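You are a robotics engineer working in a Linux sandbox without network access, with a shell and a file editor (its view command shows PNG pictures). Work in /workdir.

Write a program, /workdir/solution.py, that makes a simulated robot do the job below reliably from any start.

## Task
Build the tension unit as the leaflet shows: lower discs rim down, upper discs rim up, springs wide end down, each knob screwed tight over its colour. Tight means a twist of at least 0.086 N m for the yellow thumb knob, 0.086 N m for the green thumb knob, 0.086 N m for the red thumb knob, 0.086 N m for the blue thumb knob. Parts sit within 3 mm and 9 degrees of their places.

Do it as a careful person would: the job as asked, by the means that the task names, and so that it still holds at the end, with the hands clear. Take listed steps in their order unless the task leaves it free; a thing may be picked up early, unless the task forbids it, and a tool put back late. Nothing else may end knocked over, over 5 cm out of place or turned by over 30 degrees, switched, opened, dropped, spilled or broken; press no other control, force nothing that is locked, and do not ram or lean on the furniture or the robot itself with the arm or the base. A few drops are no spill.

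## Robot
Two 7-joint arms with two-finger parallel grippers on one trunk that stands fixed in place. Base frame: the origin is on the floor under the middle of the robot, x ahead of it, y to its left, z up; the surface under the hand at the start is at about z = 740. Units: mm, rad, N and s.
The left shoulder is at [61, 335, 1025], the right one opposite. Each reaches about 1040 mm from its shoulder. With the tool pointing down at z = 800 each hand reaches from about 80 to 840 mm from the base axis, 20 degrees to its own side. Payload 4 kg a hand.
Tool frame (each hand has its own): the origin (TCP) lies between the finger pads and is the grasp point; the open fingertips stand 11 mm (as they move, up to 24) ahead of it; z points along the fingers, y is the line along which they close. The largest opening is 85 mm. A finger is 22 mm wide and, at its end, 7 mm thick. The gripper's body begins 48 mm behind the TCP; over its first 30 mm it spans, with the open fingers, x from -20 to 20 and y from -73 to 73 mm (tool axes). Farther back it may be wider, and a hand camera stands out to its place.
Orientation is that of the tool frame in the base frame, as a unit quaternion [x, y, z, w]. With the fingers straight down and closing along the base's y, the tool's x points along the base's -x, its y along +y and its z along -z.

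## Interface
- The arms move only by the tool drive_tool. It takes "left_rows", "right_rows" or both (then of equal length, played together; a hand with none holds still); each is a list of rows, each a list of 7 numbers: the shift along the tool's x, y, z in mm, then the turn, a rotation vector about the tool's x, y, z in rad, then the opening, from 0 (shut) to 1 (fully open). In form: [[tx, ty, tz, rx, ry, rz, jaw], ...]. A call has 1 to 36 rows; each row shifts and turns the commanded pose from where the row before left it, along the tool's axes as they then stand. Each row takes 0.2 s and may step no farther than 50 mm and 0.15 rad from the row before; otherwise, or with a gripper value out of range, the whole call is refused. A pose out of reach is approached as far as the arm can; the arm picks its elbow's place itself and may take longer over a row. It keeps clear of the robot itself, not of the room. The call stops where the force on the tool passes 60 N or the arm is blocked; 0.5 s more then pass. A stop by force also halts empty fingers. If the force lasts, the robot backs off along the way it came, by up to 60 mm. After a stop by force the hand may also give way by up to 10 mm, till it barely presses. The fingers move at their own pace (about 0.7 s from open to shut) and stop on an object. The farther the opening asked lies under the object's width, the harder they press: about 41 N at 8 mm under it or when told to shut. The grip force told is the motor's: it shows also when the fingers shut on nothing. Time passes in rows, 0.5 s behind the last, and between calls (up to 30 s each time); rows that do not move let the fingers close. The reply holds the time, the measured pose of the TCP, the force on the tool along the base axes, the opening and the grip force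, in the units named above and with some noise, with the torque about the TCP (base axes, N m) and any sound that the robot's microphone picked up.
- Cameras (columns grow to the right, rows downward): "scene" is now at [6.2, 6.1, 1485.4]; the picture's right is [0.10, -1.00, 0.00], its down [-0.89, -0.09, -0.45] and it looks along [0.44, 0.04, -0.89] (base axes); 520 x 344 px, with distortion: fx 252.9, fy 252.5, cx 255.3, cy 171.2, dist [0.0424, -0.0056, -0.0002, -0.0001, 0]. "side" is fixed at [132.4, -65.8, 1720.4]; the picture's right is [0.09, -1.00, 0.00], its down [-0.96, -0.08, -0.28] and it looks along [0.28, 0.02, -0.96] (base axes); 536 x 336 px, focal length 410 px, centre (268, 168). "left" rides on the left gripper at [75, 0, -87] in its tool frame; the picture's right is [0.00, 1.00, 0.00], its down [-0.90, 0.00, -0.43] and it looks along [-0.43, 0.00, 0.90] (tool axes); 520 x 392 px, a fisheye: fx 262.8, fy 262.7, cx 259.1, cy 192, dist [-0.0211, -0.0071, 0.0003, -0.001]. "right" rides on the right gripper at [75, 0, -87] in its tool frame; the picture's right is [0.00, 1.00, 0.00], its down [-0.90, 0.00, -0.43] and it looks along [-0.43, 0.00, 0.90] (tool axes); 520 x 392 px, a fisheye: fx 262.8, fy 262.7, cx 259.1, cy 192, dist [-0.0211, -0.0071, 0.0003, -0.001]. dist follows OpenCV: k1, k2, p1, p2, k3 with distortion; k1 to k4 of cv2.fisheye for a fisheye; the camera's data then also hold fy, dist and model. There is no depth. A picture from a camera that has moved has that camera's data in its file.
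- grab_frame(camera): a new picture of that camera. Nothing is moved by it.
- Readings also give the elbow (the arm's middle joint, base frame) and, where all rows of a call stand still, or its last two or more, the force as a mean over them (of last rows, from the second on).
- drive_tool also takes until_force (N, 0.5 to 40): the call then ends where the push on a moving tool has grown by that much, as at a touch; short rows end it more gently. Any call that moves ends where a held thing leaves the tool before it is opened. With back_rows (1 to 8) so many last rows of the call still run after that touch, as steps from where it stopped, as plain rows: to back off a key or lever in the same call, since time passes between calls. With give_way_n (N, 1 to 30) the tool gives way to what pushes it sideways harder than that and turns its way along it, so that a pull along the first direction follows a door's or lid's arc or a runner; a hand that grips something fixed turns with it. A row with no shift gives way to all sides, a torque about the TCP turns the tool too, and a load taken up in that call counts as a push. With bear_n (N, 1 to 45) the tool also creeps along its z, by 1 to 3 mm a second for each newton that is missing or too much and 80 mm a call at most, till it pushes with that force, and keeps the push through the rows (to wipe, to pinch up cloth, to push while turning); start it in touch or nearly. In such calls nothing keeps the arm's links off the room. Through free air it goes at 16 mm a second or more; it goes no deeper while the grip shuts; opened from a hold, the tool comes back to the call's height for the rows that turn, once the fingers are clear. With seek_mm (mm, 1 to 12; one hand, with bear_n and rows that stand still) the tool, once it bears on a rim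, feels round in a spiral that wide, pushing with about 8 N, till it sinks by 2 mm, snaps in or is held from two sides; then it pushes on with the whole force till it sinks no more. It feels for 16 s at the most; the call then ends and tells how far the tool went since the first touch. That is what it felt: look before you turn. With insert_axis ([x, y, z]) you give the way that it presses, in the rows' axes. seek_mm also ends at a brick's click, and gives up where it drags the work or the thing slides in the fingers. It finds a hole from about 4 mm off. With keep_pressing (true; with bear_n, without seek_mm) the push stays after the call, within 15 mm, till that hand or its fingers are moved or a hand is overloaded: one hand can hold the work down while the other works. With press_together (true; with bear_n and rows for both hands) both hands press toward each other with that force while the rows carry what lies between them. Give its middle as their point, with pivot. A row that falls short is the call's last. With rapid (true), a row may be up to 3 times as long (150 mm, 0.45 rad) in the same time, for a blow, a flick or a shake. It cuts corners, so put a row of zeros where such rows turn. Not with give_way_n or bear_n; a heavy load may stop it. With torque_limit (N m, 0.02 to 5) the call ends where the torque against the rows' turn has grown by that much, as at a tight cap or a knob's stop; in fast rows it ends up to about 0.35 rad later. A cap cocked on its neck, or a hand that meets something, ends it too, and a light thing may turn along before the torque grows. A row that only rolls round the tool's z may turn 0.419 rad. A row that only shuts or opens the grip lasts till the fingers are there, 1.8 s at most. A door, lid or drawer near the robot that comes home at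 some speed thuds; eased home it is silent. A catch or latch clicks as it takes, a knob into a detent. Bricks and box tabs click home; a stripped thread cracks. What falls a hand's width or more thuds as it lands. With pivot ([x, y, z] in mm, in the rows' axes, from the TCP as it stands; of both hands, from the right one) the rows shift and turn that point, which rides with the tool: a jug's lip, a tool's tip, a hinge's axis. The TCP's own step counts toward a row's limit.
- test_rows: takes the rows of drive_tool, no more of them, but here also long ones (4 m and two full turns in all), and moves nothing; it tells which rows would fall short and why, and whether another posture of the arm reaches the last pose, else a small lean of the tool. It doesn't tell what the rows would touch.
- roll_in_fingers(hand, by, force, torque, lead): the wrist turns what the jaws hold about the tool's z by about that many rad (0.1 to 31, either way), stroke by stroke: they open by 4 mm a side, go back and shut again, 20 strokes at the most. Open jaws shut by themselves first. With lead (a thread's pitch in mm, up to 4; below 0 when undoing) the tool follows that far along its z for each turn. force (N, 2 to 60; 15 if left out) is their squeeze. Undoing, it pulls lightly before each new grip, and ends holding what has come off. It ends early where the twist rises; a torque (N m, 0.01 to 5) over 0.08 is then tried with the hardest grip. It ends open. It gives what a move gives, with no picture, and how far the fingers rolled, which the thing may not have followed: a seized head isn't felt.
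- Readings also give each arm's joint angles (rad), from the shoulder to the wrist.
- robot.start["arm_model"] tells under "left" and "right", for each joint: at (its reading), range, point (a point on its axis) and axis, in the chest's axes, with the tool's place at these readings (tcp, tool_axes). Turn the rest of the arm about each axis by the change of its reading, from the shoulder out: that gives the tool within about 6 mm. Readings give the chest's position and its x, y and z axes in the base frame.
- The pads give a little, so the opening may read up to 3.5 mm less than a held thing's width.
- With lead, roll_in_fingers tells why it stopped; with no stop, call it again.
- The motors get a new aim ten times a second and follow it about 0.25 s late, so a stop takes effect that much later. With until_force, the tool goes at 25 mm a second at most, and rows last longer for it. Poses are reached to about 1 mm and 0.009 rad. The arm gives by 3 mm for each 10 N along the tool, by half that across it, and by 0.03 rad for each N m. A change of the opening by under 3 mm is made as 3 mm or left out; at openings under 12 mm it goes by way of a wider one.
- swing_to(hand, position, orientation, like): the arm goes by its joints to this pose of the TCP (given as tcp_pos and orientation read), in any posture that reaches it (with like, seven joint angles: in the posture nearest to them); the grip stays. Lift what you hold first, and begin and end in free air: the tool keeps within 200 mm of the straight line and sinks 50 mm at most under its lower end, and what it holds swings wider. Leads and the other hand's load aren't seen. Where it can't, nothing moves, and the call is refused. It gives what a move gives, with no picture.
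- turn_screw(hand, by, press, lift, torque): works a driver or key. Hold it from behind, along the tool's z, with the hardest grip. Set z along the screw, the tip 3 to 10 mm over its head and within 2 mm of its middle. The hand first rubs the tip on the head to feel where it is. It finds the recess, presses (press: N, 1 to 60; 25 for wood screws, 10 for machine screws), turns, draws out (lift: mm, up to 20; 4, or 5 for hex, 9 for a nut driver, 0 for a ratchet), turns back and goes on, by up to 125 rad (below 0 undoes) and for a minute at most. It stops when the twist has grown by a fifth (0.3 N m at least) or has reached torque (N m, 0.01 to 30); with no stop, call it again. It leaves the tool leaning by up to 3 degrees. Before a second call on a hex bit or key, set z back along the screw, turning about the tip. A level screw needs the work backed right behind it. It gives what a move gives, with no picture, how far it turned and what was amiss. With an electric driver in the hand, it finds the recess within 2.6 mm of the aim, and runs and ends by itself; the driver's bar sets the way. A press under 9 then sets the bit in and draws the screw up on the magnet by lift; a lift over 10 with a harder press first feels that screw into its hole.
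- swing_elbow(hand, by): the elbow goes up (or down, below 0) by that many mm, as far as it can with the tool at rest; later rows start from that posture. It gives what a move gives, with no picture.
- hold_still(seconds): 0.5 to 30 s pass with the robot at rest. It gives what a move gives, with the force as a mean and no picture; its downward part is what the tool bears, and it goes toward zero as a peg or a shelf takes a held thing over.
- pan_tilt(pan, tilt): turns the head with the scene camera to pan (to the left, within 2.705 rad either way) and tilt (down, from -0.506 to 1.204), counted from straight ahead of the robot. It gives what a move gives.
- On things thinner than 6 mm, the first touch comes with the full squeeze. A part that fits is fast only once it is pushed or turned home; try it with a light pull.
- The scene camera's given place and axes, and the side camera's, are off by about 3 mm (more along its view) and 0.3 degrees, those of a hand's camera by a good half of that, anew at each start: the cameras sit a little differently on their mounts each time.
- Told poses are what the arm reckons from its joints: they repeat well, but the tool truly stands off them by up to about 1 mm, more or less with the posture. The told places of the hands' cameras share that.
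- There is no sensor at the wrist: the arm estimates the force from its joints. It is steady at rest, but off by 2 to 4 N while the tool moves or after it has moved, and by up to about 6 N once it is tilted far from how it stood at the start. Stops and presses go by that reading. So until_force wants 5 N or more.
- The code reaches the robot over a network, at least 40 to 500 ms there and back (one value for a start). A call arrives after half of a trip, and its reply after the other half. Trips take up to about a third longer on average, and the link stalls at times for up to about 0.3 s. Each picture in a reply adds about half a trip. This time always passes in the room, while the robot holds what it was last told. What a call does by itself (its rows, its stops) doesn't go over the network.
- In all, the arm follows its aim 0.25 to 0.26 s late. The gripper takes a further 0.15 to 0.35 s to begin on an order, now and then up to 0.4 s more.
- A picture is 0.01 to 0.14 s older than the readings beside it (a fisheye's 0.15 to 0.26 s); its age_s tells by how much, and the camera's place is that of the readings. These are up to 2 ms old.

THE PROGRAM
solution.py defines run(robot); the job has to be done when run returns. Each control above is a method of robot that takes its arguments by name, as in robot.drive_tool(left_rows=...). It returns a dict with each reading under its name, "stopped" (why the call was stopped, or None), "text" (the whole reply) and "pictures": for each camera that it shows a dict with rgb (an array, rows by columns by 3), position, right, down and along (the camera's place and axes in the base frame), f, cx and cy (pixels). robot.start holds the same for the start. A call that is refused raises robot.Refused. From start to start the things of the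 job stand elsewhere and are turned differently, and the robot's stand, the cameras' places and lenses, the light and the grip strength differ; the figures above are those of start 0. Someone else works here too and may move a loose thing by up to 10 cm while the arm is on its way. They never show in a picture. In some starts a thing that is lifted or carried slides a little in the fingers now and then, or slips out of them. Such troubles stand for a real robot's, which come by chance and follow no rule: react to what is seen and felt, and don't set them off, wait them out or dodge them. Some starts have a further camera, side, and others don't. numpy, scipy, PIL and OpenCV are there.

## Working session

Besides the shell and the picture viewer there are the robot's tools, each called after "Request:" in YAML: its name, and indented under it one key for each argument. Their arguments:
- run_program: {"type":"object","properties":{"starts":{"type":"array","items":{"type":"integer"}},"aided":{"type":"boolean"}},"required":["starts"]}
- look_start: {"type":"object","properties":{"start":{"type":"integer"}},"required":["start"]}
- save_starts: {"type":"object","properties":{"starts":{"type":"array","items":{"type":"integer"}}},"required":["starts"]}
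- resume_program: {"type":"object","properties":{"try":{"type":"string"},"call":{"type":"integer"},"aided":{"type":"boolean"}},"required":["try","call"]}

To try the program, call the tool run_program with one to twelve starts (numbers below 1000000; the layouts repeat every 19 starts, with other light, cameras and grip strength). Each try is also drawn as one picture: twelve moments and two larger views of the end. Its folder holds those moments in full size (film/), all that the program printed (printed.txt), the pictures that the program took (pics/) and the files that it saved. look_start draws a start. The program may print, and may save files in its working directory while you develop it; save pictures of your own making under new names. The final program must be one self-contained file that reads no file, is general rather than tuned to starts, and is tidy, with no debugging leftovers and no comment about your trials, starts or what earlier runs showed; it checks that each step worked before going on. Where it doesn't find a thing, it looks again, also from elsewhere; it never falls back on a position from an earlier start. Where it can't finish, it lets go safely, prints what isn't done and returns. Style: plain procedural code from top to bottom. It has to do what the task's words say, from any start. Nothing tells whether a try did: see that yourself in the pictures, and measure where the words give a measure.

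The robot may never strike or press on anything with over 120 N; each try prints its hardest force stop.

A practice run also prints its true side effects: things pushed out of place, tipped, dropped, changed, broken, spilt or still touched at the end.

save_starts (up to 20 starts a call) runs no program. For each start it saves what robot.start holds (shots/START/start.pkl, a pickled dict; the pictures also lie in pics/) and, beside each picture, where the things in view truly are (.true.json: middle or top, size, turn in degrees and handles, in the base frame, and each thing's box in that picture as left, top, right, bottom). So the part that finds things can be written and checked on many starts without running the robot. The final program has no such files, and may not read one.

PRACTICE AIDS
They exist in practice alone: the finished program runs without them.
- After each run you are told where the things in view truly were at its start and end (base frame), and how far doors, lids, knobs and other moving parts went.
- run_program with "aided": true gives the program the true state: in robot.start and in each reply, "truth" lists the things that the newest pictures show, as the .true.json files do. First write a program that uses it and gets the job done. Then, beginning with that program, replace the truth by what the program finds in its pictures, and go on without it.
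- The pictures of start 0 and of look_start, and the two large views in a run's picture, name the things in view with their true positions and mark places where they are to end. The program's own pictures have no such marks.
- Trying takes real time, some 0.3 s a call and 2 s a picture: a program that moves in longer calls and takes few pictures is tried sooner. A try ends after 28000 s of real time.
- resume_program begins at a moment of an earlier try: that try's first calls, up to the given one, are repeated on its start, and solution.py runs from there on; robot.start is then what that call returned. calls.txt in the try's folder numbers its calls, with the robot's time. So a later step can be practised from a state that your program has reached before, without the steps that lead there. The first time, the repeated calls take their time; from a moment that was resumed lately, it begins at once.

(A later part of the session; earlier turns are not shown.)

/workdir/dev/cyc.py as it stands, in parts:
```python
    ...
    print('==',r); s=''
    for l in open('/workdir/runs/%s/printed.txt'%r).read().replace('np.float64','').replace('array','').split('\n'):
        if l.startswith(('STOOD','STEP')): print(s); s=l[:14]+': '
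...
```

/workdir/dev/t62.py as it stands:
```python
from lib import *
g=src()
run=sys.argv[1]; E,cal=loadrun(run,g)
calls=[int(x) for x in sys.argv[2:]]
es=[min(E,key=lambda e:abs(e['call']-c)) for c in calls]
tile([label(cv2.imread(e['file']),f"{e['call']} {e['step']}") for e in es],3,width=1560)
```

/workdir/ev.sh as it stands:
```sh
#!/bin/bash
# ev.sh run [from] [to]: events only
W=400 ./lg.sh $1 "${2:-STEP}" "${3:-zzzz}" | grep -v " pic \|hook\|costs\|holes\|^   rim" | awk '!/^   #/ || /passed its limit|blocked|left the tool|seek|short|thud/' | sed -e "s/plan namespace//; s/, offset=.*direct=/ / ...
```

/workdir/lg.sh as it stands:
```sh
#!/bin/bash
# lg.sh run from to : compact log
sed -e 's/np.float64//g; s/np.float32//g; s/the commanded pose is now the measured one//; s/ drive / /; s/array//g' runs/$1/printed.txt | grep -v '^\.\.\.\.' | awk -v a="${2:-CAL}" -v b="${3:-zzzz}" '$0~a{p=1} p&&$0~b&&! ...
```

```bash
cd /workdir; W=210 ./lg.sh 042_start64 "STEP knob" zzzz | grep -v " pic " | sed 's/ q \[[^]]*\]//' | tail -60
```

```text
   #216 t=744.0 r n=1  [566.8, 66.3, 826.1] yaw -2.420 z(-0.008 -0.001) op 32.9 g 0.0 F [0.7, 2.0, 1.3] Tz 0.0 
   #217 t=744.9 r n=1  [566.6, 66.2, 825.9] yaw -2.420 z(0.002 0.001) op 32.9 g 0.2 F [0.1, 3.1, 0.2] Tz 0.05 
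   #218 t=787.7 roll_ r n=0 {'by': 12.566370614359172, 'lead': 1.0, 'torque': 0.14} [567.4, 65.9, 825.6] yaw 3.019 z(-0.006 0.006) op 36.5 g 0.0 F [0.1, 1.6, -1.0] Tz 0.03 q [ 0.67  0.99  0.04  0.97 -0.04  1.18
   turns 5.252590586861823 1
   #219 t=788.9 r n=2  [567.5, 65.5, 825.4] yaw -2.501 z(-0.006 0.004) op 32.4 g 0.0 F [-1.4, 4.4, -1.1] Tz 0.01 
   #220 t=789.8 r n=1  [566.2, 65.9, 823.9] yaw -2.507 z(0.001 -0.002) op 32.4 g 0.1 F [-1.0, 3.1, -0.1] Tz 0.02 
   #221 t=802.2 roll_ r n=0 {'by': 12.566370614359172, 'lead': 1.0, 'torque': 0.14} [566.3, 65.7, 824.6] yaw -2.540 z(0.002 0.001) op 36.0 g 0.0 F [-0.1, 1.3, 0.0] Tz 0.05 q [ 0.47  1.05 -0.5   0.96  0.46  1.22
   turns 5.255296220894385 2
STEP knob at red
   hands [(165.9, 'left'), (36.2, 'right')]
   #222 t=806.8 r n=17  [565.7, -249.7, 853.6] yaw -1.089 z(0.000 0.000) op 39.1 g 0.0 F [0.7, 3.9, -0.4] Tz 0.18 
   near (([ 0., -2.,  0.]), 0.91)
   #224 t=808.5 r n=3  [618.8, -221.7, 854.3] yaw -1.089 z(-0.003 -0.001) op 39.1 g 0.0 F [-0.9, 1.8, 0.9] Tz 0.14 
   near (([ 0., -2.,  0.]), 0.92)
   costs [(6.5, 0.98, 752), (18.2, -0.32, 752), (19.2, 0.99, 756), (21.6, -0.32, 752), (23.9, -1.0, 749)]
   fit red [ 618.38 -223.76  751.93] [-0.1  -0.16  0.98] misfit 0.015 moved [ 0.02  0.67 -0.37]
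   plan namespace(cost=(59.55773163662554), pose=([ 616.99, -225.97,  769.24,   -2.13,    0.08,    0.13]), pitch=(0.03724543572535266), offset=([ 0. ,  0. , 17.5]), up=([-0.04, -0.  , -1.  ]), direct=True, jaw=
   #226 t=814.3 r n=18  [618.1, -225.6, 798.2] yaw -2.135 z(0.082 0.127) op 39.1 g 0.0 F [2.1, 2.2, 1.2] Tz 0.05 
   #227 t=816.2 r n=6 {'until_force': 12} [616.7, -226.1, 770.3] yaw -2.133 z(0.080 0.128) op 39.1 g 0.1 F [0.2, 2.2, 5.1] Tz 0.1 
   #228 t=817.5 r n=1  [616.7, -225.5, 771.5] yaw -2.133 z(0.080 0.128) op 24.0 g 25.7 F [-2.9, 4.4, 3.7] Tz -0.05 
   #229 t=825.2 r n=35  [565.1, 14.0, 839.2] yaw 0.483 z(0.035 0.017) op 24.0 g 26.1 F [0.8, 2.8, 0.5] Tz 0.01 
   #230 t=826.1 r n=1  [566.2, 13.6, 835.1] yaw 0.483 z(0.033 0.016) op 24.0 g 25.9 F [-0.5, 2.3, -0.5] Tz 0.06 
   #231 t=827.0 r n=1  [566.2, 13.4, 835.0] yaw 0.431 z(0.034 0.014) op 24.0 g 25.6 F [0.3, 4.3, -0.1] Tz 0.11 
   #232 t=828.5 r n=3 {'until_force': 8} [567.2, 14.0, 830.5] yaw 0.431 z(0.034 0.014) op 24.0 g 25.8 F [1.6, 2.5, 0.8] Tz 0.1 ['stopped in row 3 (right hand): the 
   #233 t=829.8 r n=2 {'until_force': 8} [566.8, 14.3, 830.5] yaw 0.425 z(0.039 0.017) op 24.0 g 26.1 F [0.8, 1.8, 0.4] Tz 0.0 ['stopped in row 2 (right hand): the 
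   #234 t=830.7 r n=1  [567.1, 13.9, 830.5] yaw 0.425 z(0.031 0.017) op 24.0 g 25.8 F [1.5, 1.4, 2.6] Tz -0.06 
   #235 t=835.5 r n=12 {'torque_limit': 0.4} [565.7, 14.3, 830.6] yaw 1.909 z(0.029 0.021) op 24.0 g 25.2 F [-1.9, 4.2, 4.7] Tz 0.03 
   #236 t=836.8 r n=3  [566.7, 13.2, 833.4] yaw 1.909 z(0.030 0.018) op 24.0 g 26.0 F [-0.1, 2.7, -0.3] Tz -0.04 
   #237 t=837.7 r n=1  [565.8, 12.4, 834.8] yaw 1.907 z(0.024 0.017) op 24.0 g 25.8 F [-1.4, 2.9, 0.4] Tz 0.11 
   #238 t=841.4 r n=10  [565.6, 12.3, 835.3] yaw -0.643 z(0.021 0.020) op 24.0 g 26.0 F [0.7, 2.4, -0.1] Tz -0.05 
   #239 t=842.8 r n=3 {'until_force': 8} [566.6, 12.3, 830.5] yaw -0.645 z(0.028 0.022) op 24.0 g 25.9 F [1.2, 3.1, 2.3] Tz -0.07 ['stopped in row 3 (right hand): t
   #240 t=844.1 r n=2 {'until_force': 8} [566.5, 12.5, 830.5] yaw -0.647 z(0.032 0.019) op 24.0 g 25.8 F [0.4, 2.2, 2.4] Tz -0.08 ['stopped in row 2 (right hand): t
   #241 t=861.4 r n=2 {'bear_n': 8, 'seek_mm': 5, 'insert_axis': [0.013845673926780312, -0.0341702593964214, 0.9993201142208109]} [576.2, 7.8, 828.3] yaw -0.685 z(0.025 0.023) op 24.0 g 26.5 F [-3.1, 6.3, 4.9] 
   #242 t=862.3 r n=1  [576.5, 7.4, 828.2] yaw -0.643 z(0.037 0.017) op 24.0 g 25.6 F [-1.0, 6.0, 3.9] Tz -0.09 
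   #243 t=863.3 r n=1  [576.8, 7.0, 827.9] yaw -0.643 z(0.037 0.017) op 24.0 g 25.7 F [-1.8, 4.1, 7.2] Tz -0.06 
   #244 t=866.0 r n=10 {'torque_limit': 0.4} [568.3, -1.6, 822.4] yaw -2.118 z(0.006 -0.003) op 24.0 g 26.1 F [0.5, 2.3, 0.6] Tz 0.08 ['stopped in row 5 (right hand): the 
   #245 t=867.3 r n=3  [569.7, -1.0, 828.9] yaw -2.118 z(0.006 -0.003) op 24.0 g 25.5 F [0.6, 3.1, -1.6] Tz -0.11 
   #246 t=868.2 r n=1  [566.5, 13.2, 834.7] yaw -2.120 z(0.030 0.017) op 24.0 g 25.7 F [-0.5, 1.9, -0.5] Tz 0.11 
   #247 t=870.6 r n=5  [567.0, 13.6, 835.8] yaw -0.142 z(0.028 0.020) op 24.0 g 25.5 F [-0.9, 3.9, 0.2] Tz -0.07 
   #248 t=872.2 r n=3 {'until_force': 8} [567.5, 13.7, 830.6] yaw -0.148 z(0.036 0.023) op 24.0 g 25.2 F [1.1, 2.0, 1.2] Tz -0.03 ['stopped in row 3 (right hand): t
   #249 t=873.5 r n=2 {'until_force': 8} [567.4, 13.7, 830.6] yaw -0.138 z(0.037 0.011) op 24.0 g 25.4 F [0.3, 1.3, 1.3] Tz -0.03 ['stopped in row 2 (right hand): t
   #250 t=890.8 r n=2 {'bear_n': 8, 'seek_mm': 5, 'insert_axis': [0.034955957255367855, -0.0164561028801683, 0.9992533601296311]} [572.6, 13.7, 826.6] yaw -0.148 z(0.031 0.018) op 24.5 g 26.1 F [-1.8, 3.3, 8.5]
   #251 t=891.7 r n=1  [572.7, 13.9, 826.6] yaw -0.140 z(0.037 0.009) op 24.5 g 26.1 F [0.0, 2.7, 8.4] Tz -0.01 
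   #252 t=892.6 r n=1  [572.8, 13.9, 826.6] yaw -0.140 z(0.037 0.011) op 24.5 g 25.7 F [-0.2, 3.3, 9.8] Tz -0.02 
   #253 t=897.6 r n=11 {'torque_limit': 0.4} [568.2, 13.9, 826.7] yaw 1.776 z(0.023 0.012) op 24.5 g 25.6 F [-10.1, -1.4, 16.3] Tz 0.13 
   #254 t=898.9 r n=3  [568.9, 15.0, 827.0] yaw 1.778 z(0.023 0.012) op 24.5 g 25.7 F [-7.2, 1.5, 7.5] Tz 0.09 
   #255 t=899.8 r n=1  [570.1, 15.6, 827.2] yaw 1.779 z(0.025 0.015) op 24.5 g 25.9 F [-6.1, 2.7, 11.0] Tz 0.1 
   #256 t=901.5 r n=1  [570.1, 15.6, 826.2] yaw 1.779 z(0.027 0.014) op 33.6 g 0.0 F [0.5, 2.1, 1.1] Tz 0.08 
   #257 t=903.4 r n=4  [573.1, 12.7, 821.0] yaw -3.068 z(0.034 0.005) op 33.6 g 0.0 F [-0.1, 3.2, -1.0] Tz 0.05 
   #258 t=904.3 r n=1  [565.9, 12.9, 821.5] yaw -3.069 z(0.032 0.013) op 33.6 g 0.2 F [1.0, 3.4, -1.8] Tz 0.02 
   #259 t=917.6 roll_ r n=0 {'by': 12.566370614359172, 'lead': 1.0, 'torque': 0.14} [566.1, 14.0, 821.7] yaw 2.833 z(0.034 0.009) op 12.5 g 0.0 F [1.0, 0.8, 0.3] Tz 0.0 q [ 0.61  0.9   0.01  1.19  0.    1.02 -0
   turns 0.06382113217985004 1
   #260 t=919.0 r n=3  [566.0, 13.8, 822.5] yaw -2.532 z(0.036 0.013) op 33.1 g 0.0 F [0.5, 2.2, -0.7] Tz 0.06 
   #261 t=919.9 r n=1  [565.9, 13.8, 827.0] yaw -2.536 z(0.031 0.020) op 33.1 g 0.1 F [0.0, 2.3, 0.6] Tz 0.15 
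   #262 t=937.5 roll_ r n=0 {'by': 12.566370614359172, 'lead': 1.0, 'torque': 0.14} [566.0, 13.5, 826.0] yaw -2.905 z(0.034 0.020) op 11.3 g 0.1 F [-0.2, 2.6, 0.8] Tz 0.01 q [ 0.33  0.97 -0.58  1.19  0.54  1.09
   turns 0.09708451528605616 2
Not done: knob at red, knob at blue (the knob does not run down its thread)
   #263 t=942.3 r n=20  [290.2, -591.0, 1009.3] yaw -1.439 z(0.001 0.004) op 33.1 g 0.0 F [0.7, 2.6, -0.2] Tz 0.07 
cpu 41.0
```

```bash
cd /workdir; W=170 ./ev.sh 042_start63 "PART" "STEP upper disc at" | grep -E "PART|FOREIGN"; W=170 ./ev.sh 042_start63 "STEP spring" zzzz | head -90
```

```text
PART bar [342.63 170.96 745.03] 0.92 0.00
PART disc [300.63 438.96 759.03] 0.79 0.68
PART disc [314.63 386.96 759.03] 0.83 0.89
PART disc [352.63 452.96 759.03] 0.87 0.75
PART disc [364.63 400.96 759.03] 0.85 0.92
PART disc [402.63 464.96 759.03] 0.84 0.77
PART disc [414.63 412.96 759.03] 0.86 0.94
PART disc [454.63 478.96 759.03] 0.80 0.52
PART disc [464.63 426.96 759.03] 0.82 0.72
PART spring [328.63 -5.04 752.03] 0.88 0.89
PART spring [380.63 -5.04 752.03] 0.87 0.87
PART spring [434.63 -3.04 752.03] 0.88 0.87
PART spring [486.63 -3.04 752.03] 0.89 0.89
PART yellow [414.63 120.96 752.03] 0.88 0.21
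PART green [280.63 254.96 752.03] 0.73 0.01
PART red [680.63 -1.04 752.03] 0.55 0.03
PART blue [382.63 -69.04 752.03] 0.83 0.49
FOREIGN disc [424.63 542.96 759.03] 0.91
FOREIGN disc [424.63 600.96 759.03] 0.91
FOREIGN spring [ 710.63 -103.04 752.03] 0.81
FOREIGN spring [502.63 536.96 752.03] 0.94
FOREIGN spring [504.63 594.96 752.03] 0.94
FOREIGN spring [520.63 614.96 752.03] 0.81
FOREIGN spring [496.63 666.96 752.03] 0.93
FOREIGN spring [438.63 666.96 752.03] 0.92
FOREIGN spring [472.63 666.96 752.03] 0.91
FOREIGN spring [458.63 666.96 752.03] 0.91
STEP spring at yellow
 hands [(10.5, 'left'), (24.6, 'right')]
 near (([0., 0., 0.]), 0.95)
 near (([0., 0., 0.]), 0.95)
 fit spring [432.66 -1.37 757. ] [0. 0. 1.] misfit 0.02
 (cost=(0.36), pose=([432.66, -1.37, 774. , -0.61, 0. , 0. ]), pitch=(0.0) True, jaw=27.0)
STEP spring at green
 hands [(14.1, 'left'), (24.3, 'right')]
 near (([0., 2., 0.]), 0.95)
 near (([0., 4., 0.]), 0.95)
 fit spring [484.89 -0.02 756.69] [0. 0. 1.] misfit 0.02
 (cost=(1.25), pose=([484.89, -0.02, 773.69, -0.03, 0. , 0. ]), pitch=(0.0) True, jaw=27.0)
STEP spring at red
 hands [(10.2, 'left'), (19.8, 'right')]
 near (([0., 2., 0.]), 0.95)
 near (([2., 2., 0.]), 0.95)
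 fit spring [328.45 -3.62 757.29] [0. 0. 1.] misfit 0.01
 (cost=(0.47), pose=([328.45, -3.62, 774.29, -0.78, 0. , 0. ]), pitch=(0.0) True, jaw=27.0)
 #148 t=300.8 l n=15 [375.0, 130.7, 806.1] yaw -0.37 z(0.00 -0.00) op 0.0 g 33.6 F [-1.4, -1.2, 0.0] Tz 0.23 q [-0.18 0.94 -1.2 2.06 1.1 1. 1.9 ] [' 7 (left hand): the he
LOST [375. 130.7 806.1 -0.37 0. -0. ]
 #149 t=302.8 l n=7 [374.4, 170.9, 939.9] yaw -0.17 z(0.00 -0.00) op 85.3 g 0.1 F [-1.3, 0.4, 1.0] Tz 0.0 q [-0.46 0.7 -1.47 1.94 0.75 1.23 2.04] ['heard: thud, thud, thu
 stray 0.05 [444.68 92.95 770.28]
 hands [(9.7, 'left'), (19.3, 'right')]
 near (([2., 2., 0.]), 0.95)
 near (([2., 2., 0.]), 0.95)
 fit spring [380.53 -2.26 756.69] [0. 0. 1.] misfit 0.02
 (cost=(0.47), pose=([380.53, -2.26, 773.69, -0.69, 0. , 0. ]), pitch=(0.0) True, jaw=27.0)
STEP spring at blue
 hands [(8.7, 'left')]
 near None
 hands [(13.4, 'left'), (21.0, 'right')]
 near None
 hands [(16.3, 'left'), (23.2, 'right')]
 near None
 hands [(13.3, 'left'), (20.9, 'right')]
 near None
 hands [(13.4, 'left'), (21.0, 'right')]
 near None
 hands [(16.3, 'left'), (23.2, 'right')]
 near None
 hands [(9.8, 'left'), (22.1, 'right')]
 near None
 hands [(14.7, 'left'), (22.8, 'right')]
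 near None
 hands [(16.5, 'left'), (23.4, 'right')]
 near None
 hands [(10.6, 'left'), (26.4, 'right')]
 near None
 hands [(18.0, 'left'), (23.5, 'right')]
 near None
 hands [(16.3, 'left'), (23.2, 'right')]
 near None
 hands [(18.0, 'left'), (23.5, 'right')]
 near None
 stray 0.07 [469.7 131.33 769.78]
 hands [(9.7, 'left'), (22.1, 'right')]
 near None
 hands [(9.6, 'left'), (22.1, 'right')]
 near None
 hands [(6.6, 'left'), (30.4, 'right')]
 near None
 stray 0.07 [467.7 133.33 769.78]
 hands [(10.6, 'left'), (26.4, 'right')]
 near None
 stray 0.07 [467.7 129.33 769.78]
 hands [(25.1, 'left')]
 near None
 stray 0.06 [469.7 129.33 769.78]
 hands [(16.5, 'left'), (23.3, 'right')]
 near None
 hands [(26.7, 'left'), (34.1, 'right')]
 near None
 hands [(14.9, 'left'), (23.0, 'right')]
 near None
 hands [(27.0, 'left'), (32.8, 'right')]
 near None
 hands [(29.0, 'left'), (33.9, 'right')]
 near None
 stray 0.06 [467.7 129.33 769.78]
 hands [(9.8, 'left'), (22.1, 'right')]
 near None
 hands [(16.3, 'left'), (23.1, 'right')]
 near None
 stray 0.06 [469.7 131.33 769.78]
 hands [(9.7, 'left'), (22.1, 'right')]
 near None
 hands [(9.8, 'left'), (22.1, 'right')]
 near None
 hands [(15.0, 'left'), (23.1, 'right')]
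 near None
```

```bash
cd /workdir; W=260 ./lg.sh 042_start63 "STEP spring at red" "STEP spring at blue" | grep -v " pic " | sed 's/ q \[[^]]*\]//' | head -24; grep -n "#148 \|#149 " runs/042_start63/printed.txt | cut -c1-600; ls runs/042_start63 runs/042_start63/film; sed -n 1,3p runs/042_start63/calls.txt; grep -n "^14[5-9]\|^15[0-2]" runs/042_start63/calls.txt | cut -c1-900
```

```text
STEP spring at red
   hands [(10.2, 'left'), (19.8, 'right')]
   #141 t=290.9 l n=11  [393.7, -5.2, 854.1] yaw -0.002 z(0.002 0.002) op 26.8 g 0.1 F [-1.0, 1.2, -0.1] Tz 0.04 
   near (([0., 2., 0.]), 0.95)
   #143 t=292.4 l n=3  [328.2, -4.8, 853.7] yaw -0.002 z(0.004 0.002) op 26.8 g 0.1 F [-0.4, -0.6, 0.7] Tz -0.13 
   near (([2., 2., 0.]), 0.95)
   costs [(2.5, 1.0, 757), (10.3, -0.99, 756), (20.6, 0.05, 755), (21.2, -0.1, 753), (28.4, -0.11, 753)]
   fit spring [328.45  -3.62 757.29] [0. 0. 1.] misfit 0.017 moved [-2.17 -0.58  5.26]
   plan namespace(cost=(0.47209615529513144), pose=([328.45,  -3.62, 774.29,  -0.78,   0.  ,   0.  ]), pitch=(0.0), offset=([ 0.,  0., 17.]), up=([ 0.,  0., -1.]), direct=True, jaw=27.0)
   #145 t=296.1 l n=10  [328.5, -3.6, 797.4] yaw -0.781 z(-0.007 -0.001) op 26.8 g 0.0 F [-0.7, -1.0, 2.2] Tz 0.08 
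   #146 t=297.7 l n=5 {'until_force': 12} [328.4, -4.0, 774.0] yaw -0.780 z(0.003 0.001) op 26.8 g 0.1 F [-1.1, 1.4, 2.4] Tz 0.09 
   #147 t=299.1 l n=1  [328.2, -3.9, 774.7] yaw -0.780 z(0.003 0.001) op 14.0 g 42.1 F [-0.8, 0.4, 2.2] Tz 0.09 
   #148 t=300.8 l n=15  [375.0, 130.7, 806.1] yaw -0.374 z(0.003 -0.005) op 0.0 g 33.6 F [-1.4, -1.2, 0.0] Tz 0.23 ['stopped in row 7 (left hand): the held thing left the tool; ']
LOST [375.   130.7  806.1   -0.37   0.    -0.  ]
   #149 t=302.8 l n=7  [374.4, 170.9, 939.9] yaw -0.178 z(0.004 -0.000) op 85.3 g 0.1 F [-1.3, 0.4, 1.0] Tz 0.0 ['heard: thud, thud, thud, thud']
   #151 t=304.2 l n=3  [374.9, 90.7, 939.9] yaw -0.356 z(-0.004 -0.001) op 85.3 g 0.1 F [-1.2, -0.1, 0.8] Tz 0.15 
   #153 t=306.9 l n=8  [516.2, 266.6, 874.6] yaw 0.152 z(-0.004 -0.000) op 85.3 g 0.1 F [-2.0, -0.3, 1.1] Tz -0.09 
   #155 t=309.1 l n=7  [487.0, 190.6, 875.2] yaw -0.020 z(0.004 -0.000) op 85.3 g 0.0 F [-1.0, 1.7, 1.0] Tz -0.1 
   #157 t=311.3 l n=7  [517.1, 115.8, 874.7] yaw 0.054 z(-0.002 0.004) op 85.3 g 0.0 F [0.0, -1.3, 0.8] Tz 0.03 
   stray 0.05092088769660719 [444.68  92.95 770.28]
   hands [(9.7, 'left'), (19.3, 'right')]
   #159 t=315.5 l n=11  [430.6, -47.1, 854.2] yaw -0.688 z(-0.002 0.001) op 27.3 g 0.0 F [-1.2, 0.8, 1.9] Tz 0.04 
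   near (([2., 2., 0.]), 0.95)
   #161 t=317.0 l n=3  [381.0, -5.2, 854.0] yaw -0.694 z(-0.001 -0.002) op 27.3 g 0.0 F [-1.0, 1.0, 0.8] Tz -0.01 
270:   #148 t=300.8 drive l n=15  [375.0, 130.7, 806.1] yaw -0.374 z(0.003 -0.005) op 0.0 g 33.6 F [-1.4, -1.2, 0.0] Tz 0.23 q [-0.18  0.94 -1.2   2.06  1.1   1.    1.9 ] ['stopped in row 7 (left hand): the held thing left the tool; the commanded pose is now the measured one']
272:   #149 t=302.8 drive l n=7  [374.4, 170.9, 939.9] yaw -0.178 z(0.004 -0.000) op 85.3 g 0.1 F [-1.3, 0.4, 1.0] Tz 0.0 q [-0.46  0.7  -1.47  1.94  0.75  1.23  2.04] ['heard: thud, thud, thud, thud']
runs/042_start63:
calls.txt
film
film.png
pics
printed.txt
solution.py

runs/042_start63/film:
00_0s.png
01_38s.png
02_87s.png
03_146s.png
04_210s.png
05_301s.png
06_414s.png
07_576s.png
08_756s.png
09_935s.png
10_1095s.png
11_1268s.png
1 3.9 s drive_tool
2 7.3 s drive_tool
3 12.3 s drive_tool
145:145 296.1 s drive_tool
146:146 297.7 s drive_tool
147:147 299.1 s drive_tool
148:148 300.8 s drive_tool
149:149 302.8 s drive_tool
150:150 302.9 s grab_frame
151:151 304.2 s drive_tool
152:152 304.3 s grab_frame
```

```bash
cd /workdir/dev; python t62.py 042_start63 144 150 152; cd ..; ls runs/042_start63/pics | head -5
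```

```text
000_left.json
000_left.png
000_right.json
000_right.png
000_scene.json
```

View /workdir/runs/042_start63/film/05_301s.png

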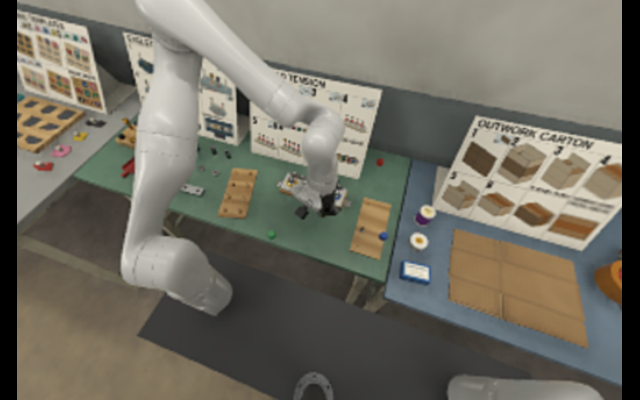

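View /workdir/v/a.png

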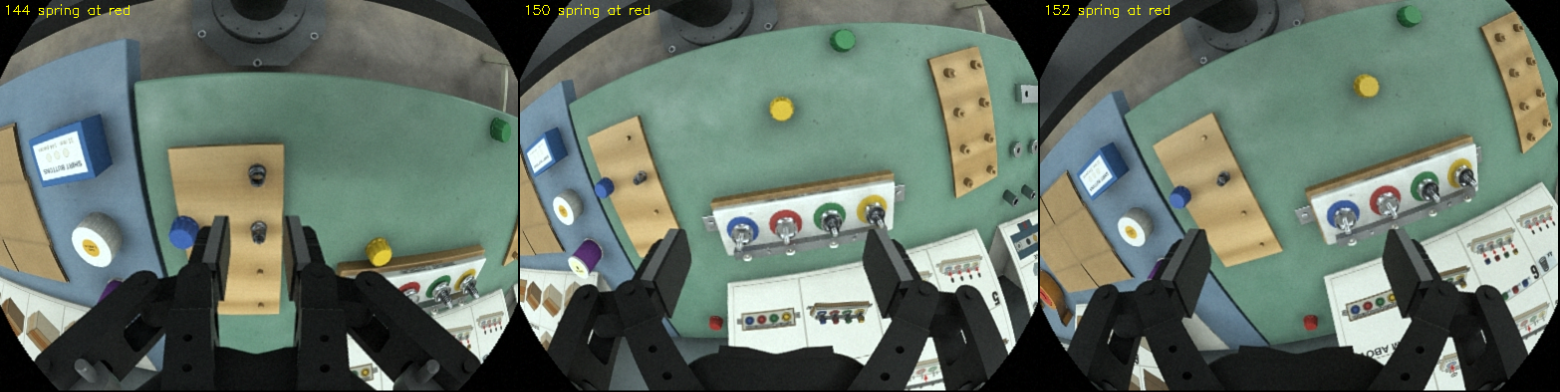

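```bash
cd /workdir; for r in runs/0{35,36,37,38,41,42}_*; do awk -v r=$(basename $r) '/^STEP/{s=$0} /DROP at/{d=1} /^   #.*drive/{prev2=prev; prev=$0} /^LOST/{ if(!d){print r, s; print "    ", substr(prev2,1,120); print "    ", substr(prev,1,130), substr(prev, index(prev,"[\x27"),70); want=1}; d=0} /^   fit/{if(want){print "       next", substr($0,1,90); want=0}}' $r/printed.txt; done | sed 's/np.float64//g' | cut -c1-220
```

```text
036_start33 STEP knob at yellow
        #186 t=431.1 drive l n=1  [434.5, -118.2, 775.2] yaw -0.374 z(0.002 -0.002) op 24.0 g 33.5 F [1.4, -0.3, 0.6] Tz 0.08
        #187 t=434.3 drive l n=21  [386.1, 155.7, 806.1] yaw -0.200 z(0.000 0.000) op 0.0 g 26.1 F [0.3, -1.1, -0.2] Tz 0.09 q [-0.95   ['stopped in row 12 (left hand): the held thing left the tool; the com
       next    fit yellow [370.09  81.84 749.49] [0. 0. 1.] misfit 0.006 moved [ 0.78 -0.96 -2.79]
036_start41 STEP spring at blue
        #159 t=316.4 drive l n=1  [609.8, 41.0, 773.1] yaw 0.022 z(0.004 0.002) op 14.5 g 28.8 F [0.5, 0.4, 0.3] Tz 0.09 q [-
        #160 t=320.0 drive l n=17  [566.5, 161.9, 854.0] yaw -0.206 z(-0.002 0.004) op 0.0 g 22.6 F [-2.2, 0.0, -2.7] Tz 0.01 q [-0.74  ['heard: thud', 'stopped in row 16 (left hand): the held thing left th
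       next    fit spring [522.09 161.65 750.55] [ 0.37 -0.08  0.92] misfit 0.148 moved [ 4.37  0.   -
036_start47 STEP spring at green
        #135 t=265.8 drive l n=1  [375.6, -7.8, 773.6] yaw -0.709 z(0.002 -0.005) op 14.1 g 35.4 F [0.0, -1.4, 1.1] Tz -0.05 
        #136 t=268.0 drive l n=15  [385.9, 217.6, 818.9] yaw -0.160 z(0.005 -0.006) op 0.0 g 28.0 F [-1.0, 1.1, 2.0] Tz -0.05 q [-1.05  ['stopped in row 9 (left hand): the held thing left the tool; the comm
       next    fit spring [386.96 201.45 748.34] [0. 0. 1.] misfit 0.051 moved [ 1.05 -0.79 -3.58]
036_start47 STEP knob at yellow
        #183 t=348.0 drive l n=1  [427.3, -59.6, 775.3] yaw -0.702 z(0.001 0.004) op 24.7 g 34.5 F [0.9, -1.4, 1.5] Tz 0.15 q
        #184 t=351.0 drive l n=20  [385.2, 238.5, 807.1] yaw -0.098 z(0.006 0.004) op 0.0 g 28.6 F [-2.0, -0.2, 1.3] Tz -0.04 q [-1.    ['stopped in row 12 (left hand): the held thing left the tool; the com
       next    fit yellow [366.47 197.05 751.83] [ 0.79  0.61 -0.05] misfit 0.034 moved [ 0.57  0.8  -
041_start53 STEP spring at red
        #149 t=332.9 drive l n=1  [475.6, 14.2, 774.4] yaw 1.414 z(0.002 0.001) op 13.9 g 20.0 F [0.2, -0.5, 0.7] Tz -0.09 q 
        #150 t=334.9 drive l n=26  [437.7, 27.8, 806.4] yaw 1.264 z(0.003 -0.000) op 0.0 g 15.8 F [-0.7, -3.1, -0.6] Tz -0.05 q [ 0.34  ['stopped in row 6 (left hand): the held thing left the tool; the comm
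       next    fit spring [445.29  13.83 756.38] [0. 0. 1.] misfit 0.024 moved [-0.23  1.15  4.44]
041_start55 STEP knob at yellow
        #169 t=366.2 drive l n=1  [493.5, -98.8, 775.9] yaw -0.664 z(0.002 -0.001) op 24.8 g 41.4 F [0.4, -0.3, 0.6] Tz 0.06 
        #170 t=368.9 drive l n=21  [436.3, 22.6, 806.7] yaw -0.460 z(0.001 -0.002) op 0.0 g 32.9 F [0.0, -1.1, -0.4] Tz 0.07 q [ 0.18   ['stopped in row 9 (left hand): the held thing left the tool; the comm
       next    fit yellow [ 450.26 -102.82  759.84] [ 0.86 -0.5  -0.1 ] misfit 0.019 moved [ 0.16 -4.9
041_start57 STEP spring at green
        #140 t=279.3 drive l n=1  [495.1, -192.4, 772.7] yaw -0.754 z(-0.003 0.003) op 14.5 g 40.7 F [-0.1, 0.3, 1.3] Tz 0.15
        #141 t=282.2 drive l n=18  [435.4, 16.8, 819.3] yaw -0.491 z(0.003 -0.003) op 0.0 g 32.8 F [-0.7, 0.0, -1.0] Tz 0.05 q [ 0.2    ['stopped in row 12 (left hand): the held thing left the tool; the com
       next    fit spring [ 390.12 -195.94  756.75] [0. 0. 1.] misfit 0.039 moved [-1.67  0.01  4.74]
041_start58 STEP spring at yellow
        #126 t=255.4 drive l n=1  [404.8, -114.0, 774.5] yaw 1.543 z(0.000 0.003) op 13.9 g 33.5 F [1.5, 1.5, 1.9] Tz -0.12 q
        #127 t=257.6 drive l n=25  [417.0, -0.2, 806.3] yaw 0.830 z(0.004 -0.009) op 0.0 g 27.0 F [2.4, 0.2, 0.2] Tz -0.1 q [ 0.42  0.7 ['stopped in row 9 (left hand): the held thing left the tool; the comm
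       next    fit spring [413.01 -35.68 748.03] [0. 0. 1.] misfit 0.052 moved [ 0.93 -1.37 -4.05]
042_start62 STEP spring at red
        #171 t=349.6 drive l n=1  [446.6, -111.1, 773.8] yaw 1.085 z(0.002 0.001) op 13.2 g 41.5 F [0.8, -0.6, 1.4] Tz 0.21 q
        #172 t=352.4 drive l n=26  [385.1, -26.0, 806.5] yaw 0.334 z(-0.001 -0.006) op 0.0 g 33.7 F [1.1, -1.5, 0.4] Tz 0.05 q [ 0.33   ['stopped in row 12 (left hand): the held thing left the tool; the com
       next    fit spring [386.12 -50.97 748.14] [0. 0. 1.] misfit 0.040 moved [ 2.06 -1.61 -3.91]
042_start62 STEP knob at yellow
        #209 t=420.1 drive l n=1  [446.5, -160.8, 775.5] yaw -0.790 z(-0.002 -0.004) op 24.9 g 41.7 F [-0.1, 0.3, 2.0] Tz 0.0
        #210 t=423.4 drive l n=21  [384.7, 168.4, 805.8] yaw -0.263 z(0.006 -0.001) op 0.0 g 33.5 F [1.8, -0.8, 0.2] Tz 0.02 q [-0.2    ['stopped in row 14 (left hand): the held thing left the tool; the com
       next    fit yellow [404.07  58.85 751.26] [ 0.16 -0.98 -0.08] misfit 0.013 moved [ 2.    0.2  -
042_start63 STEP spring at red
        #147 t=299.1 drive l n=1  [328.2, -3.9, 774.7] yaw -0.780 z(0.003 0.001) op 14.0 g 42.1 F [-0.8, 0.4, 2.2] Tz 0.09 q 
        #148 t=300.8 drive l n=15  [375.0, 130.7, 806.1] yaw -0.374 z(0.003 -0.005) op 0.0 g 33.6 F [-1.4, -1.2, 0.0] Tz 0.23 q [-0.18  ['stopped in row 7 (left hand): the held thing left the tool; the comm
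       next    fit spring [380.53  -2.26 756.69] [0. 0. 1.] misfit 0.028 moved [-2.1   0.78  4.66]
042_start66 STEP knob at blue
        #267 t=1099.2 drive l n=1  [376.3, -60.5, 774.0] yaw 1.562 z(0.000 0.003) op 23.9 g 24.2 F [0.1, -0.5, 0.8] Tz 0.08 q
        #268 t=1103.2 drive l n=26  [386.3, 92.3, 805.9] yaw -0.172 z(0.005 -0.008) op 0.0 g 18.7 F [-1.1, -0.9, -0.2] Tz 0.14 q [ 0.3  ['stopped in row 17 (left hand): the held thing left the tool; the com
       next    fit blue [387.32  71.41 749.02] [0. 0. 1.] misfit 0.007 moved [ 2.39  0.58 -2.99]
042_start71 STEP spring at yellow
        #144 t=318.4 drive l n=1  [334.4, -46.1, 773.5] yaw 1.516 z(0.003 -0.000) op 14.5 g 25.1 F [0.9, -2.3, 0.3] Tz -0.08 
        #145 t=322.6 drive l n=24  [388.6, 216.9, 825.5] yaw -0.160 z(0.004 -0.004) op 0.0 g 19.7 F [0.0, 0.4, -3.6] Tz -0.29 q [-0.4   ['stopped in row 18 (left hand): the held thing left the tool; the com
       next    fit spring [387.93 207.19 748.06] [0. 0. 1.] misfit 0.046 moved [ 1.5  -1.58 -3.89]
```

```bash
cd /workdir; ls runs/042_start64/film; grep -n "#241 \|#250 \|#244 \|#259 " runs/042_start64/printed.txt | sed 's/.*q \[[^]]*\]//' | cut -c1-700; W=210 ./lg.sh 042_start64 "STEP knob" "STEP knob at red" | grep -v " pic " | sed 's/ q \[[^]]*\]//' | sed -n 1,22p | cut -c1-170; cd dev; python t62.py 042_start64 223 225
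```

```text
00_0s.png
01_30s.png
02_73s.png
03_100s.png
04_128s.png
05_161s.png
06_221s.png
07_275s.png
08_347s.png
09_526s.png
10_788s.png
11_942s.png
 ['the right tool went since the first touch: [9.6, -4.4, -2.3]']
 ['stopped in row 5 (right hand): the torque grew by the amount asked; the commanded pose is now the measured one']
 ['the right tool went since the first touch: [5.1, -0.1, -4.1]']
 ['fingers rolled: 0.401', 'strokes: 2', 'stopped: the twist at the wrist rose to the torque asked for']
STEP knob at yellow
   hands [(45.5, 'left'), (34.4, 'right')]
   #164 t=371.7 r n=22  [561.1, -249.6, 854.6] yaw -1.653 z(-0.001 0.037) op 38.4 g 0.1 F [-0.2, 3.0, -0.6] Tz 0.02 
   near (([-2.,  0.,  0.]), 0.95)
   #166 t=373.4 r n=3  [565.7, -184.8, 854.7] yaw -1.654 z(-0.003 0.038) op 38.4 g 0.1 F [0.0, 0.8, 0.4] Tz 0.01 
   near (([-2., -4.,  0.]), 0.93)
   costs [(3.8, 0.99, 758), (15.3, -0.99, 756), (29.5, -0.33, 759), (39.5, -0.23, 758), (40.5, -0.26, 759)]
   fit yellow [ 564.96 -187.    758.16] [0. 0. 1.] misfit 0.009 moved [0.6  1.43 5.85]
   plan namespace(cost=(2.895), pose=([ 564.96, -187.  ,  775.66,   -1.53,    0.  ,    0.  ]), pitch=(0.0), offset=([ 0. ,  0. , 17.5]), up=([ 0.,  0., -1.]), direct=True
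   #168 t=376.6 r n=5  [565.0, -186.9, 798.5] yaw -1.528 z(0.001 0.004) op 38.4 g 0.0 F [0.0, 2.2, 1.6] Tz -0.03 
   #169 t=378.3 r n=5 {'until_force': 12} [565.1, -187.5, 775.7] yaw -1.528 z(0.001 0.004) op 38.4 g 0.1 F [-0.5, 3.4, 2.2] Tz -0.08 
   #170 t=379.8 r n=1  [564.8, -186.5, 775.8] yaw -1.528 z(0.001 0.004) op 24.5 g 25.8 F [0.0, 3.6, 1.4] Tz -0.06 
   #171 t=386.8 r n=31  [567.9, 117.8, 840.0] yaw 0.605 z(0.005 0.004) op 24.5 g 25.8 F [-2.5, 1.3, 0.8] Tz -0.06 
   #172 t=387.8 r n=1  [566.8, 118.4, 835.3] yaw 0.606 z(-0.003 0.001) op 24.5 g 26.3 F [0.6, 1.4, 1.4] Tz 0.01 
   #173 t=388.8 r n=1  [566.5, 118.5, 834.9] yaw 0.269 z(-0.004 -0.001) op 24.5 g 25.4 F [-1.3, 2.7, -0.2] Tz 0.03 
   #174 t=390.3 r n=3 {'until_force': 8} [566.6, 117.6, 831.0] yaw 0.271 z(-0.004 -0.001) op 24.0 g 25.7 F [-0.4, 2.0, 1.2] Tz 0.03 ['stopped in row 3 (right hand):
   #175 t=391.6 r n=2 {'until_force': 8} [566.6, 117.6, 831.0] yaw 0.271 z(-0.004 -0.001) op 24.0 g 26.2 F [-0.3, 2.0, 1.3] Tz 0.04 ['stopped in row 2 (right hand):
   #176 t=392.4 r n=1  [566.6, 117.7, 831.0] yaw 0.271 z(-0.004 -0.001) op 24.0 g 25.5 F [-0.7, -0.2, 2.6] Tz 0.03 
   #177 t=397.7 r n=12 {'torque_limit': 0.4} [567.1, 117.6, 830.1] yaw 1.695 z(0.000 -0.003) op 23.5 g 25.7 F [-2.3, -1.6, 5.7] Tz 0.12 
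   #178 t=399.0 r n=3  [567.0, 117.7, 830.2] yaw 1.697 z(0.002 -0.007) op 23.5 g 25.6 F [0.3, -0.2, -5.7] Tz 0.11 
   #179 t=399.9 r n=1  [567.0, 117.7, 830.2] yaw 1.698 z(0.002 -0.007) op 24.0 g 25.7 F [-1.6, -2.1, -1.3] Tz 0.13 
   #180 t=401.7 r n=1  [567.1, 117.9, 830.5] yaw 1.698 z(0.000 -0.006) op 32.9 g 0.0 F [-0.8, 1.7, 1.6] Tz 0.05 
```

View /workdir/v/a.png

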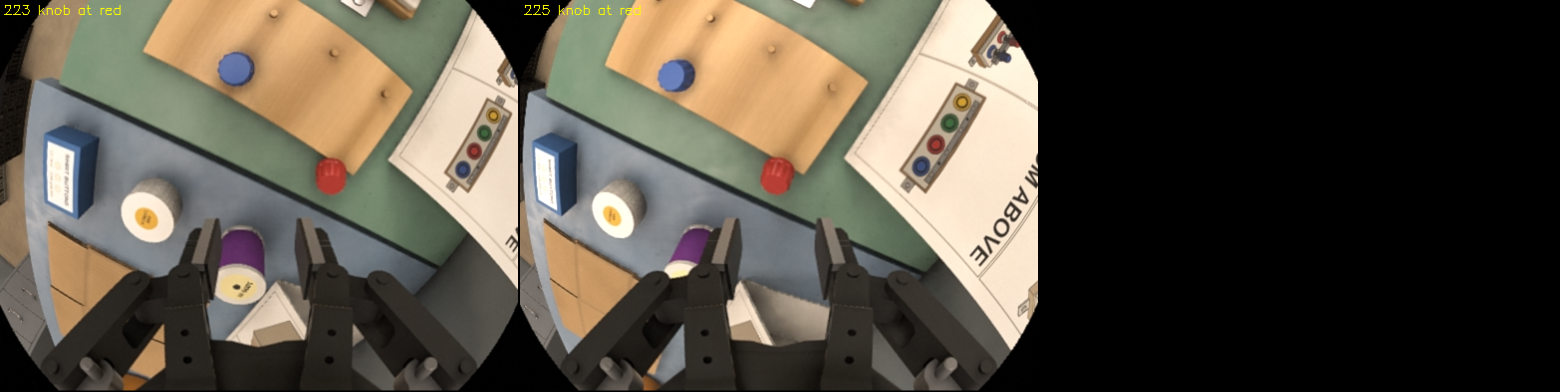

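View /workdir/runs/042_start64/film.png

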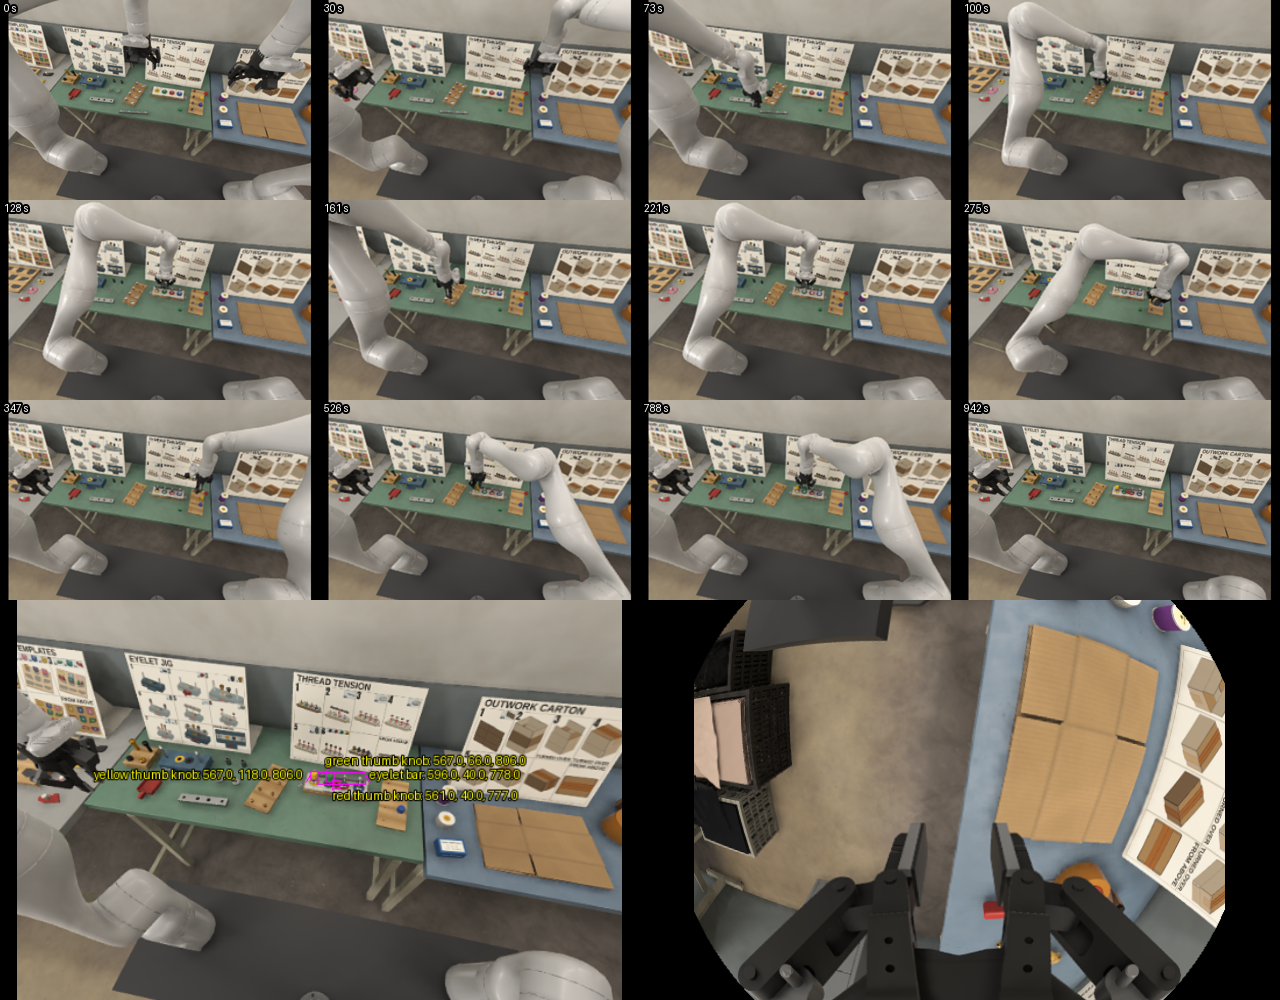

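```bash
cd /workdir; cp -r src dev/src_042; cat > solution.py <<'E'
def run(robot):
    r = robot.grab_frame(camera='right')
    print(r['text'][:1500])
    print(r.get('truth'))
E
grep -n "^22[6-9] \|^23[0-1] " runs/042_start64/calls.txt
```

```text
226:226 814.3 s drive_tool
227:227 816.2 s drive_tool
228:228 817.5 s drive_tool
229:229 825.2 s drive_tool
230:230 826.1 s drive_tool
231:231 827.0 s drive_tool
```

Request:
resume_program:
  try: "042_start64"
  call: 229
  aided: true

```text
start 64: the program ran to its end; ended at 826 s after 1 calls; force stops 0; side effects: tu knob2 is still touched; picture: runs/043_start64/film.png
truly, at the start (base frame, mm): eyelet bar middle [381.0, 238.0, 750.0], turned -83.0 degrees; tension disc middle [450.0, 265.0, 758.0], turned 77.0 degrees; tension disc middle [462.0, 313.0, 761.0], turned 77.0 degrees; tension spring middle [466.0, -130.0, 757.0], turned -94.0 degrees; tension disc middle [501.0, 253.0, 758.0], turned 77.0 degrees; tension disc middle [512.0, 301.0, 761.0], turned 77.0 degrees; tension spring middle [518.0, -134.0, 757.0], turned -94.0 degrees; tension disc middle [552.0, 241.0, 758.0], turned 77.0 degrees; tension disc middle [563.0, 289.0, 761.0], turned 77.0 degrees; tension spring middle [570.0, -138.0, 757.0], turned -94.0 degrees; tension disc middle [602.0, 229.0, 758.0], turned 77.0 degrees; tension disc middle [614.0, 277.0, 761.0], turned 77.0 degrees; tension spring middle [621.0, -142.0, 757.0], turned -94.0 degrees; yellow thumb knob middle [566.0, -188.0, 757.0], turned -94.0 degrees; green thumb knob middle [458.0, -56.0, 749.0], turned 164.0 degrees; red thumb knob middle [618.0, -224.0, 753.0], turned -94.0 degrees
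truly, at the end (base frame, mm): eyelet bar middle [596.0, 40.0, 778.0], turned -90.0 degrees; tension disc middle [567.0, -38.0, 775.0], turned 72.0 degrees; tension disc middle [567.0, -38.0, 780.0], turned -3.0 degrees; tension spring middle [567.0, 117.0, 788.0], turned -180.0 degrees; tension disc middle [567.0, 14.0, 775.0], turned -2.0 degrees; tension disc middle [567.0, 14.0, 780.0], turned -4.0 degrees; tension spring middle [567.0, 66.0, 788.0], turned 169.0 degrees; tension disc middle [567.0, 66.0, 775.0], turned 81.0 degrees; tension disc middle [567.0, 66.0, 780.0], turned 7.0 degrees; tension spring middle [567.0, 13.0, 788.0], turned 159.0 degrees; tension disc middle [567.0, 118.0, 775.0], turned 80.0 degrees; tension disc middle [567.0, 118.0, 780.0], turned -3.0 degrees; tension spring middle [566.0, -39.0, 788.0], turned -69.0 degrees; yellow thumb knob middle [567.0, 118.0, 806.0], turned -7.0 degrees; green thumb knob middle [567.0, 66.0, 806.0], turned 144.0 degrees; red thumb knob middle [567.0, 14.0, 822.0], turned 63.0 degrees
taken
[{'name': 'eyelet bar', 'centre': [596.0, 40.0, 778.0], 'size': [190.0, 12.0, 20.0], 'yaw': -90.0, 'tilt': 0, 'foot_top_z': [768.0, 788.0]}, {'name': 'tension disc', 'centre': [567.0, -38.0, 775.0], 'size': [25.0, 24.0, 5.0], 'yaw': 72.0, 'tilt': 180, 'foot_top_z': [773.0, 778.0]}, {'name': 'tension disc', 'centre': [567.0, -38.0, 780.0], 'size': [25.0, 24.0, 5.0], 'yaw': -3.0, 'tilt': 0, 'foot_top_z': [778.0, 782.0]}, {'name': 'tension spring', 'centre': [567.0, 117.0, 788.0], 'size': [15.0, 15.0, 18.0], 'yaw': -180.0, 'tilt': 0, 'foot_top_z': [779.0, 797.0]}, {'name': 'tension disc', 'centre': [567.0, 14.0, 775.0], 'size': [25.0, 24.0, 5.0], 'yaw': -2.0, 'tilt': 180, 'foot_top_z': [773.0, 778.0]}, {'name': 'tension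 disc', 'centre': [567.0, 14.0, 780.0], 'size': [25.0, 24.0, 5.0], 'yaw': -4.0, 'tilt': 0, 'foot_top_z': [778.0, 782.0]}, {'name': 'tension spring', 'centre': [567.0, 66.0, 788.0], 'size': [15.0, 15.0, 18.0], 'yaw': 169.0, 'tilt': 0, 'foot_top_z': [779.0, 797.0]}, {'name': 'tension disc', 'centre': [567.0, 66.0, 775.0], 'size': [25.0, 24.0, 5.0], 'yaw': 81.0, 'tilt': 180, 'foot_top_z': [773.0, 778.0]}, {'name': 'tension disc', 'centre': [567.0, 66.0, 780.0], 'size': [25.0, 24.0, 5.0], 'yaw': 7.0, 'tilt': 0, 'foot_top_z': [778.0, 782.0]}, {'name': 'tension spring', 'centre': [567.0, 13.0, 788.0], 'size': [15.0, 15.0, 18.0], 'yaw': 159.0, 'tilt': 0, 'foot_top_z': [779.0, 797.0]}, {'name': 'tension disc', 'centre': [567.0, 118.0, 775.0], 'size': [25.0, 24.0, 5.0], 'yaw': 80.0, 'tilt': 180, 'foot_top_z': [773.0, 778.0]}, {'name': 'tension disc', 'centre': [567.0, 118.0, 780.0], 'size': [25.0, 24.0, 5.0], 'yaw': -3.0, 'tilt': 0, 'foot_top_z': [778.0, 782.0]}, {'name': 'tension spring', 'centre': [566.0, -39.0, 788.0], 'size': [15.0, 15.0, 18.0], 'yaw': -69.0, 'tilt': 0, 'foot_top_z': [779.0, 797.0]}, {'name': 'yellow thumb knob', 'centre': [567.0, 118.0, 806.0], 'size': [26.0, 24.0, 18.0], 'yaw': -7.0, 'tilt': 0, 'foot_top_z': [797.0, 815.0]}, {'name': 'green thumb knob', 'centre': [567.0, 66.0, 806.0], 'size': [26.0, 24.0, 18.0], 'yaw': 144.0, 'tilt': 0, 'foot_top_z': [797.0, 815.0]}, {'name': 'red thumb knob', 'centre': [567.0, 14.0, 822.0], 'size': [26.0, 24.0, 18.0], 'yaw': 63.0, 'tilt': 18, 'foot_top_z': [808.0, 836.0]}]
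```

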